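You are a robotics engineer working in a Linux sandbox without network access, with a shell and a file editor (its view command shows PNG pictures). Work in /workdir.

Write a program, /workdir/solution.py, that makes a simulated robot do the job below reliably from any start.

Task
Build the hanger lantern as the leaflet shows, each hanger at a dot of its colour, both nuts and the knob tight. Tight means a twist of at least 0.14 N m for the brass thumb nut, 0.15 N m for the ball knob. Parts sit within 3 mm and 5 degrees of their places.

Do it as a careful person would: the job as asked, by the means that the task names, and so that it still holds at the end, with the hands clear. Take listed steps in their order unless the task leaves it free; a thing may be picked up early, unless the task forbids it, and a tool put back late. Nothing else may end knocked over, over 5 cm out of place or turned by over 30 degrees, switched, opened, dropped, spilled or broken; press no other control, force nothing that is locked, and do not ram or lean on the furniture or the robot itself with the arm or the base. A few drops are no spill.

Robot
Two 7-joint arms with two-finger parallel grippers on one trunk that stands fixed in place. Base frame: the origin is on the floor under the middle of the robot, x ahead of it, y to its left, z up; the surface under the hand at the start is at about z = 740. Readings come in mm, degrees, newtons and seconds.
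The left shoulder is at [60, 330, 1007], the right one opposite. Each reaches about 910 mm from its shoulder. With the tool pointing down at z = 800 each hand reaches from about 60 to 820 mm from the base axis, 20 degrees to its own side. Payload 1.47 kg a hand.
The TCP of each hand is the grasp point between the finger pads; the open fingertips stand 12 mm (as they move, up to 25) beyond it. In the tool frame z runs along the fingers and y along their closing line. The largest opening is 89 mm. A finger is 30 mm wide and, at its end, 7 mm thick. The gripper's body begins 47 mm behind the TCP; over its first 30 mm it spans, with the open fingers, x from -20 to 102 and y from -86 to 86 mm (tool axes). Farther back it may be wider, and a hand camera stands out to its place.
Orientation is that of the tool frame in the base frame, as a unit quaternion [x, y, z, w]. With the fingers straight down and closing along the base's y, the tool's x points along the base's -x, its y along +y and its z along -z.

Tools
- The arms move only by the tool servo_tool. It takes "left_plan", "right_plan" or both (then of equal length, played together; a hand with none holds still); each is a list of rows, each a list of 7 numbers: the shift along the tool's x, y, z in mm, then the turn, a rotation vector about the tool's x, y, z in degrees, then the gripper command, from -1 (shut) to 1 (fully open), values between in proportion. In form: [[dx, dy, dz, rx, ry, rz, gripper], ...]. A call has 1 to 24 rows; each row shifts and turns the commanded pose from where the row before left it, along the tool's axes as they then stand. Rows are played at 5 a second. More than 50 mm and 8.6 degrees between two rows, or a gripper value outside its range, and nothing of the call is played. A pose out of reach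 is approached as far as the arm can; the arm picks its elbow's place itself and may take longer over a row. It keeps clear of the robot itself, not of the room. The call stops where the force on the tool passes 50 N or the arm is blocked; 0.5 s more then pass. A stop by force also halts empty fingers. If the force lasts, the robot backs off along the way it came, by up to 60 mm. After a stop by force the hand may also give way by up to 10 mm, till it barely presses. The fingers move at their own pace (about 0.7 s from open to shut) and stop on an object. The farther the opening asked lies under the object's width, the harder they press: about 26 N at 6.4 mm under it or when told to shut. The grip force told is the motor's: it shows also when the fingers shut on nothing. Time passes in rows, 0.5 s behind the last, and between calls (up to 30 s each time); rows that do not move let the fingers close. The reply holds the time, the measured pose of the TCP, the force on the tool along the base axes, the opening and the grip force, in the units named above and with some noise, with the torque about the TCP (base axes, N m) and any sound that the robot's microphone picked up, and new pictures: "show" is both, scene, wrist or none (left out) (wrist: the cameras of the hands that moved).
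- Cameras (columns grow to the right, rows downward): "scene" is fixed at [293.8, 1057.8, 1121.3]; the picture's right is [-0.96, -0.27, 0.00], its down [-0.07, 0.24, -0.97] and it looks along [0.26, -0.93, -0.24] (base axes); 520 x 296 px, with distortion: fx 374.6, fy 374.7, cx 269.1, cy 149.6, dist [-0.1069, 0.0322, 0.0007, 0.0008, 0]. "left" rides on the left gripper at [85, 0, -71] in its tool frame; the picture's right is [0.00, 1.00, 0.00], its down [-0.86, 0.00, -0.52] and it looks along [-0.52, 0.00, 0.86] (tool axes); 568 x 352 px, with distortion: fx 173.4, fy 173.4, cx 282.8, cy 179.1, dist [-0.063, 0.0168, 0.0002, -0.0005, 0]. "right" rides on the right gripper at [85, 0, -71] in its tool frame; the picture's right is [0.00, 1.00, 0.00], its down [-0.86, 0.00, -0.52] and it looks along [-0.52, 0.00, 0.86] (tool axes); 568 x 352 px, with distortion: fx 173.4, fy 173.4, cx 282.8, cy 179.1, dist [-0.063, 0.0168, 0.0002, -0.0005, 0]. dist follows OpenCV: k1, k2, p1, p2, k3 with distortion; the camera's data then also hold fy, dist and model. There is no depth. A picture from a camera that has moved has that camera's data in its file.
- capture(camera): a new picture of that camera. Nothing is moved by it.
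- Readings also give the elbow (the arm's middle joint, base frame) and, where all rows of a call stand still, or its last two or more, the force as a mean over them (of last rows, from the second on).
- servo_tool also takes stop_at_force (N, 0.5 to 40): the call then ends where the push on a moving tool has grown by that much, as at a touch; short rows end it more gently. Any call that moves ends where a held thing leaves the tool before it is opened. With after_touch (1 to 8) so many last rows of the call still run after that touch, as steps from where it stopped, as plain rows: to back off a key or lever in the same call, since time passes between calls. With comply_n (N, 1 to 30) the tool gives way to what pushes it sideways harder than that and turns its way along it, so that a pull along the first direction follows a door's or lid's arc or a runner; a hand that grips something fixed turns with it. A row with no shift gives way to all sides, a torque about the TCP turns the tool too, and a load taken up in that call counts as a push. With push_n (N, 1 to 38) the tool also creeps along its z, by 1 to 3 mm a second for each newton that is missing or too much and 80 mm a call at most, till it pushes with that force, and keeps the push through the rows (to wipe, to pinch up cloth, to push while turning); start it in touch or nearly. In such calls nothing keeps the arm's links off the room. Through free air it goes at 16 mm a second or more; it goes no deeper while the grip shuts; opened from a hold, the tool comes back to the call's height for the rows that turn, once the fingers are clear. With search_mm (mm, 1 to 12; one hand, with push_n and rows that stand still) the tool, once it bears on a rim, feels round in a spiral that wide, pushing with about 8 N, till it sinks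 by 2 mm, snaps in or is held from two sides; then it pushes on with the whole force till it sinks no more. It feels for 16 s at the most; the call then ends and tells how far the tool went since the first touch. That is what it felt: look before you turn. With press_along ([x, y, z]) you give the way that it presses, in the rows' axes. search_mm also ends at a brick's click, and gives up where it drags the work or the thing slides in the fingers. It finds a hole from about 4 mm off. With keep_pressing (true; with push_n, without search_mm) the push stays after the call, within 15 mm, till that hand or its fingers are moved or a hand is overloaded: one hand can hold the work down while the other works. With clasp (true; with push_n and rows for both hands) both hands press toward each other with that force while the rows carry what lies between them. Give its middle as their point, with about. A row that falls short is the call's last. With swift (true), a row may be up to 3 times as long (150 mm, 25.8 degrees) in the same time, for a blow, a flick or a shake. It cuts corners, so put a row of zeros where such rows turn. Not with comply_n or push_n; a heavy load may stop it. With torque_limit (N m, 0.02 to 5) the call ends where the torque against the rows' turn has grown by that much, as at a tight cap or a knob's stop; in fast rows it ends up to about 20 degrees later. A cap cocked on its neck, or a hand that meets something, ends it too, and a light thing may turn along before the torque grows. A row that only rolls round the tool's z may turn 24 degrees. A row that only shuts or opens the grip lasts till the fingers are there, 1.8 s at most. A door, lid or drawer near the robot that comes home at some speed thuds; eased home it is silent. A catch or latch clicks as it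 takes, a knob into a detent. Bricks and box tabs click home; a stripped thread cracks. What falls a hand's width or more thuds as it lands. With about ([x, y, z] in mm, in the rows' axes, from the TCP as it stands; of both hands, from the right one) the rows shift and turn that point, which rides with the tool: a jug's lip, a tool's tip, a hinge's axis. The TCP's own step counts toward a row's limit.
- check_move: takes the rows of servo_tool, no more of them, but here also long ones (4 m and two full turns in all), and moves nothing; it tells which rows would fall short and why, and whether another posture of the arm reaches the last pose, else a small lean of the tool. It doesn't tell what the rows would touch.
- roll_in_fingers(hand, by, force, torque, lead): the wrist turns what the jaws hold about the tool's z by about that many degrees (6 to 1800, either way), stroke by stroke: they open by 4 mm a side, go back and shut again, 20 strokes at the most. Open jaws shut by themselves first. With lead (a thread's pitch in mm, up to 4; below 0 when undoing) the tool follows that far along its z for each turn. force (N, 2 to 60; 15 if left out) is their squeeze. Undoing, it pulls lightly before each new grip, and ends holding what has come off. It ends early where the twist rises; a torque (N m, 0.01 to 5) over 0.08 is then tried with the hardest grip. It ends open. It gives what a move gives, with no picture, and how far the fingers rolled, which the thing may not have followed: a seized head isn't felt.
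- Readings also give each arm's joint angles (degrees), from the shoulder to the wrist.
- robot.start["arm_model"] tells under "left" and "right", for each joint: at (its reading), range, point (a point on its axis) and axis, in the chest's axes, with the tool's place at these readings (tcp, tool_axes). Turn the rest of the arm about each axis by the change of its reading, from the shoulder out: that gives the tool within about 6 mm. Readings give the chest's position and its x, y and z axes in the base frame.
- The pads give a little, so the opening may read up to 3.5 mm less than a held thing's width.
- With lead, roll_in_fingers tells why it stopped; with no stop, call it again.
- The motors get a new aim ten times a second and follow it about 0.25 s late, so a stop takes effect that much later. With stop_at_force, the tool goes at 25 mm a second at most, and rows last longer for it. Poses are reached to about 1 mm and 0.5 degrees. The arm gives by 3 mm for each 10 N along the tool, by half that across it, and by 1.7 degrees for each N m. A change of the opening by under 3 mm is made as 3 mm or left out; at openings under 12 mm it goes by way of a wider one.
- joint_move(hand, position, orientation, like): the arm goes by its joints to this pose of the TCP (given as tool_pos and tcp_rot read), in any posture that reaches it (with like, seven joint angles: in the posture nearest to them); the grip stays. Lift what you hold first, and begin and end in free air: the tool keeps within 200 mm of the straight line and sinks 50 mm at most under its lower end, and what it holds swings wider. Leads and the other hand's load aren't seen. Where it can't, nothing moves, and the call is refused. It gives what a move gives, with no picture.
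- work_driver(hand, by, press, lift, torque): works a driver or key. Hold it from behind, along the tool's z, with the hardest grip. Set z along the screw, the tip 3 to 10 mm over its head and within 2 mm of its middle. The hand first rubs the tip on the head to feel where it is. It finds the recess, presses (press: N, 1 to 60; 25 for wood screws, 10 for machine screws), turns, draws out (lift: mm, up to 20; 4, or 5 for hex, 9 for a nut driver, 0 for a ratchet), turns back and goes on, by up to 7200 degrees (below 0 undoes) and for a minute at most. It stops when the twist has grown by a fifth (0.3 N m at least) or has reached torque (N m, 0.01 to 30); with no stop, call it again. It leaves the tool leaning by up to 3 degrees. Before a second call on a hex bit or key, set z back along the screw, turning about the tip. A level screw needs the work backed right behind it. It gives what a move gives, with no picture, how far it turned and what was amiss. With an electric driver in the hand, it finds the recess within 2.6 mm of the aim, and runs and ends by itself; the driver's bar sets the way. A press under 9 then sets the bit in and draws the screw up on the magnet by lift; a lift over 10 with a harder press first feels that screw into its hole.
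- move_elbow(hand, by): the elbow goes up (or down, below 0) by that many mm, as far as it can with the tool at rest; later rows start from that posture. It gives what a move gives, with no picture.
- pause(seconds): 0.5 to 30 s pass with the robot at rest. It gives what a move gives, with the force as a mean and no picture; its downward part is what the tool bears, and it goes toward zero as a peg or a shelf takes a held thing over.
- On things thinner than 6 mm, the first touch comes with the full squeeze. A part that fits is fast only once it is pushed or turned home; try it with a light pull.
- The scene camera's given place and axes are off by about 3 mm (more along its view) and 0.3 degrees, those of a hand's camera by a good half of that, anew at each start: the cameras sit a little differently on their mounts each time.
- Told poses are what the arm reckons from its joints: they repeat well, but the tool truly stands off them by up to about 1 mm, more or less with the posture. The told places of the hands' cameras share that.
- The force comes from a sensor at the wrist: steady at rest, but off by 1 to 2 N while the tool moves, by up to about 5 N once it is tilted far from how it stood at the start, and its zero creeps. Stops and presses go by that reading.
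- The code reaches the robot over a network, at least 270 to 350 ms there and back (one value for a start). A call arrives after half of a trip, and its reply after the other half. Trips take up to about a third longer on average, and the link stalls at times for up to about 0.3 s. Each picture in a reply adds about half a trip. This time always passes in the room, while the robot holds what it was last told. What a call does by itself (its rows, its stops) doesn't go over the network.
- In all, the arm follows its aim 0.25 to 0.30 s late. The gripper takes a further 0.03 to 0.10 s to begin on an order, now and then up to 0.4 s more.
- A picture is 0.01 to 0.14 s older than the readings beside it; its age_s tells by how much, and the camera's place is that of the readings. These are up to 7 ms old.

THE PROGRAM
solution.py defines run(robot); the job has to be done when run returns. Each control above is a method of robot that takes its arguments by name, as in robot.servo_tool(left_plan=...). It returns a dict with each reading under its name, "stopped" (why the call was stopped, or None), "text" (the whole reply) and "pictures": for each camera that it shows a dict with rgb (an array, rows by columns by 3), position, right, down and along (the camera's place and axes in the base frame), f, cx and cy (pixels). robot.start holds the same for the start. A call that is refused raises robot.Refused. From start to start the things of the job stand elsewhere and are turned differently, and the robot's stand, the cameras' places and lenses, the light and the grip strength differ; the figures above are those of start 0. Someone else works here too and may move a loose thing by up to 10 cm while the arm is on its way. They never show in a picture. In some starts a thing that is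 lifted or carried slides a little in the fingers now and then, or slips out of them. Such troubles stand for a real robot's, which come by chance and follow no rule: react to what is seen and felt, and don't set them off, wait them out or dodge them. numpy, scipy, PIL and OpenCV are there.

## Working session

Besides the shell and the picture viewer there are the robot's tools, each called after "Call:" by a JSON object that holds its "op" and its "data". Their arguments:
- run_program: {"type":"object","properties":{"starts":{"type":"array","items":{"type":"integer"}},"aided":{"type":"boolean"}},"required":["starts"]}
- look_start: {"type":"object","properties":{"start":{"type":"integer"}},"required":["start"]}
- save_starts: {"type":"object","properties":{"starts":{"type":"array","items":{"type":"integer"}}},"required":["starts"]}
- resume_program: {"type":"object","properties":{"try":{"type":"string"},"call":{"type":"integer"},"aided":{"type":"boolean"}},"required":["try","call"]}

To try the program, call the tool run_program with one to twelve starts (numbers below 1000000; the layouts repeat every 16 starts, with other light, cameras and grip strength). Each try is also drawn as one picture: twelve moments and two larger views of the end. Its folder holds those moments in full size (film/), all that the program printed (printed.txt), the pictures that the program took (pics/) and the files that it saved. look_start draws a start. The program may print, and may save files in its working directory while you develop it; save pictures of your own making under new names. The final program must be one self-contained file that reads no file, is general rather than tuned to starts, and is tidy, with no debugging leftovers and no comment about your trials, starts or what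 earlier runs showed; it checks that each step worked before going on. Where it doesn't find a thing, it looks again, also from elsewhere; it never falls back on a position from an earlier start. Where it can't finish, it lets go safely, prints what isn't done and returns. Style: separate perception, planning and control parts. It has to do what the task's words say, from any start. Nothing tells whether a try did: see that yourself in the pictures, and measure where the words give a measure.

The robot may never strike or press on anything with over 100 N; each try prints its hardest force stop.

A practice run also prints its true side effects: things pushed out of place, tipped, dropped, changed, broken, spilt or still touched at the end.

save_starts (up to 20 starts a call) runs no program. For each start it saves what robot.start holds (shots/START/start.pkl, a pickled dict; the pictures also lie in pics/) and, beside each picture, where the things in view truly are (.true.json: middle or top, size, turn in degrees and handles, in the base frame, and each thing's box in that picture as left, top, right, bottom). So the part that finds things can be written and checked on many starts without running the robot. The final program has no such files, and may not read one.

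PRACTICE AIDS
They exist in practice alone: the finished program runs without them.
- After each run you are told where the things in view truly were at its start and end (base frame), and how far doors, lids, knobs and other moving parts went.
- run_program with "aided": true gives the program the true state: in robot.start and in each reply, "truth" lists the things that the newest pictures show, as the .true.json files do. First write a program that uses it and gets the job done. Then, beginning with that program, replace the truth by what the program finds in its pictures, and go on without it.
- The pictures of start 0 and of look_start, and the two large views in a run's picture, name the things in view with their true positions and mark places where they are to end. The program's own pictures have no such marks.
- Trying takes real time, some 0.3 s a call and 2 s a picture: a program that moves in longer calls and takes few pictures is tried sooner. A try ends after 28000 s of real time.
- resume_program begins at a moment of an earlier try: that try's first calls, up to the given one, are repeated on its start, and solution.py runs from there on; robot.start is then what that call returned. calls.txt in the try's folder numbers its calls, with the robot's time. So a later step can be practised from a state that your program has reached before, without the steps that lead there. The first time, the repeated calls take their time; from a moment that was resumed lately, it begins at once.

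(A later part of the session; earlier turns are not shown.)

View /workdir/runs/037_start113/film.png

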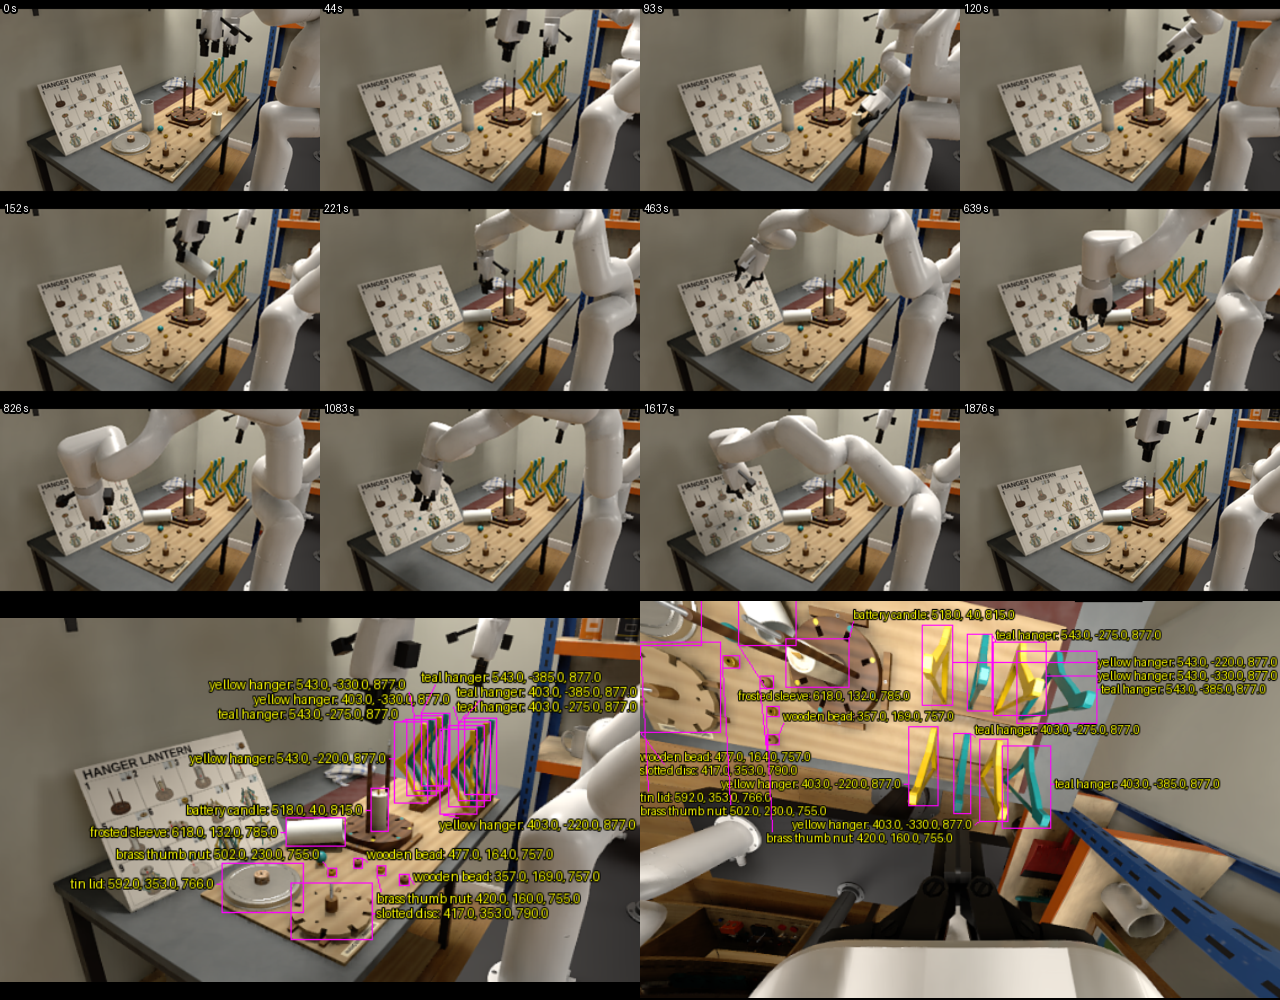

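View /workdir/runs/037_start114/film.png

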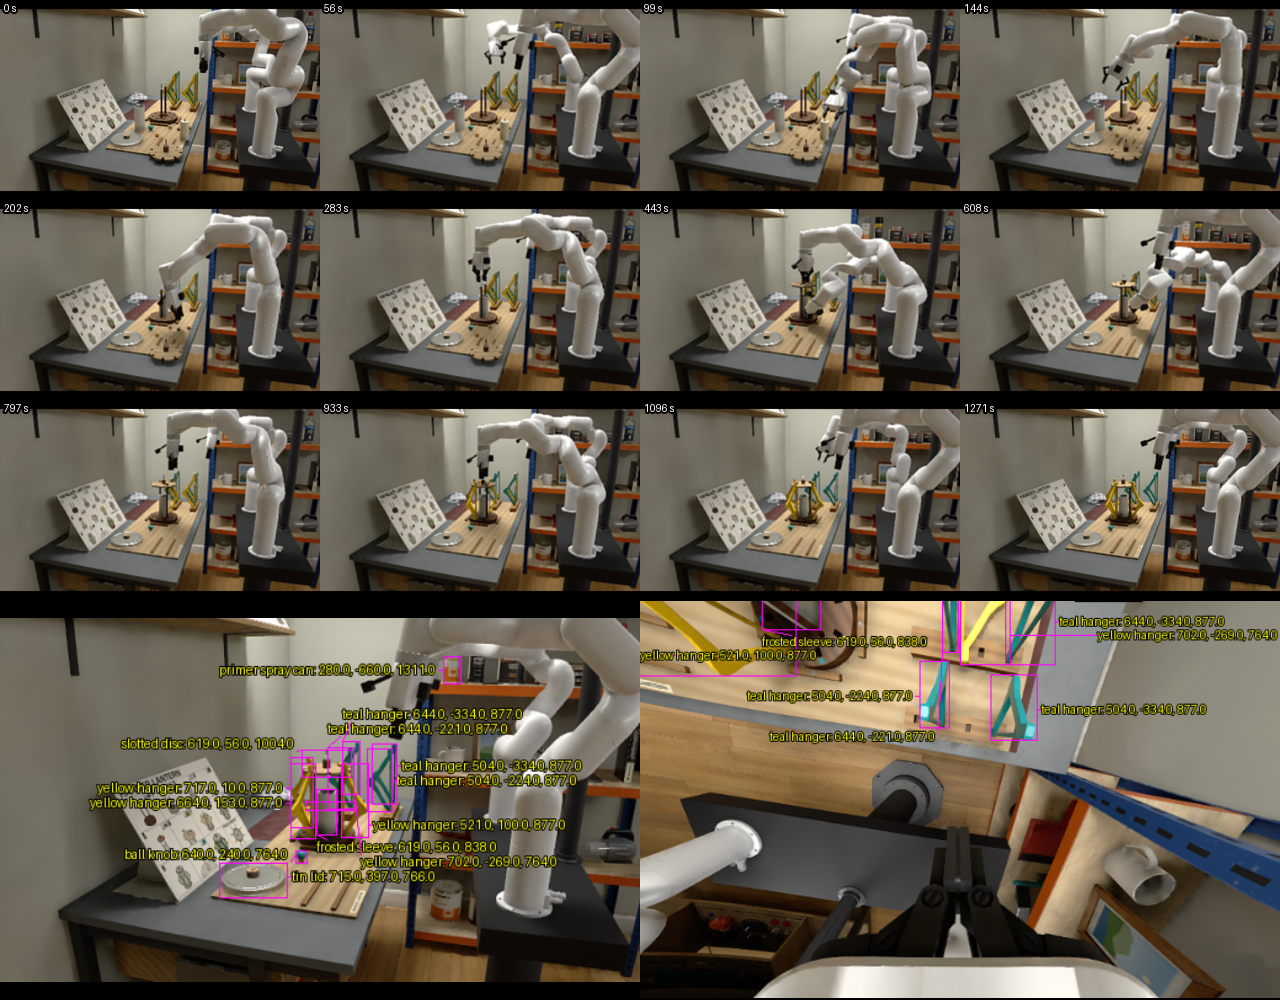

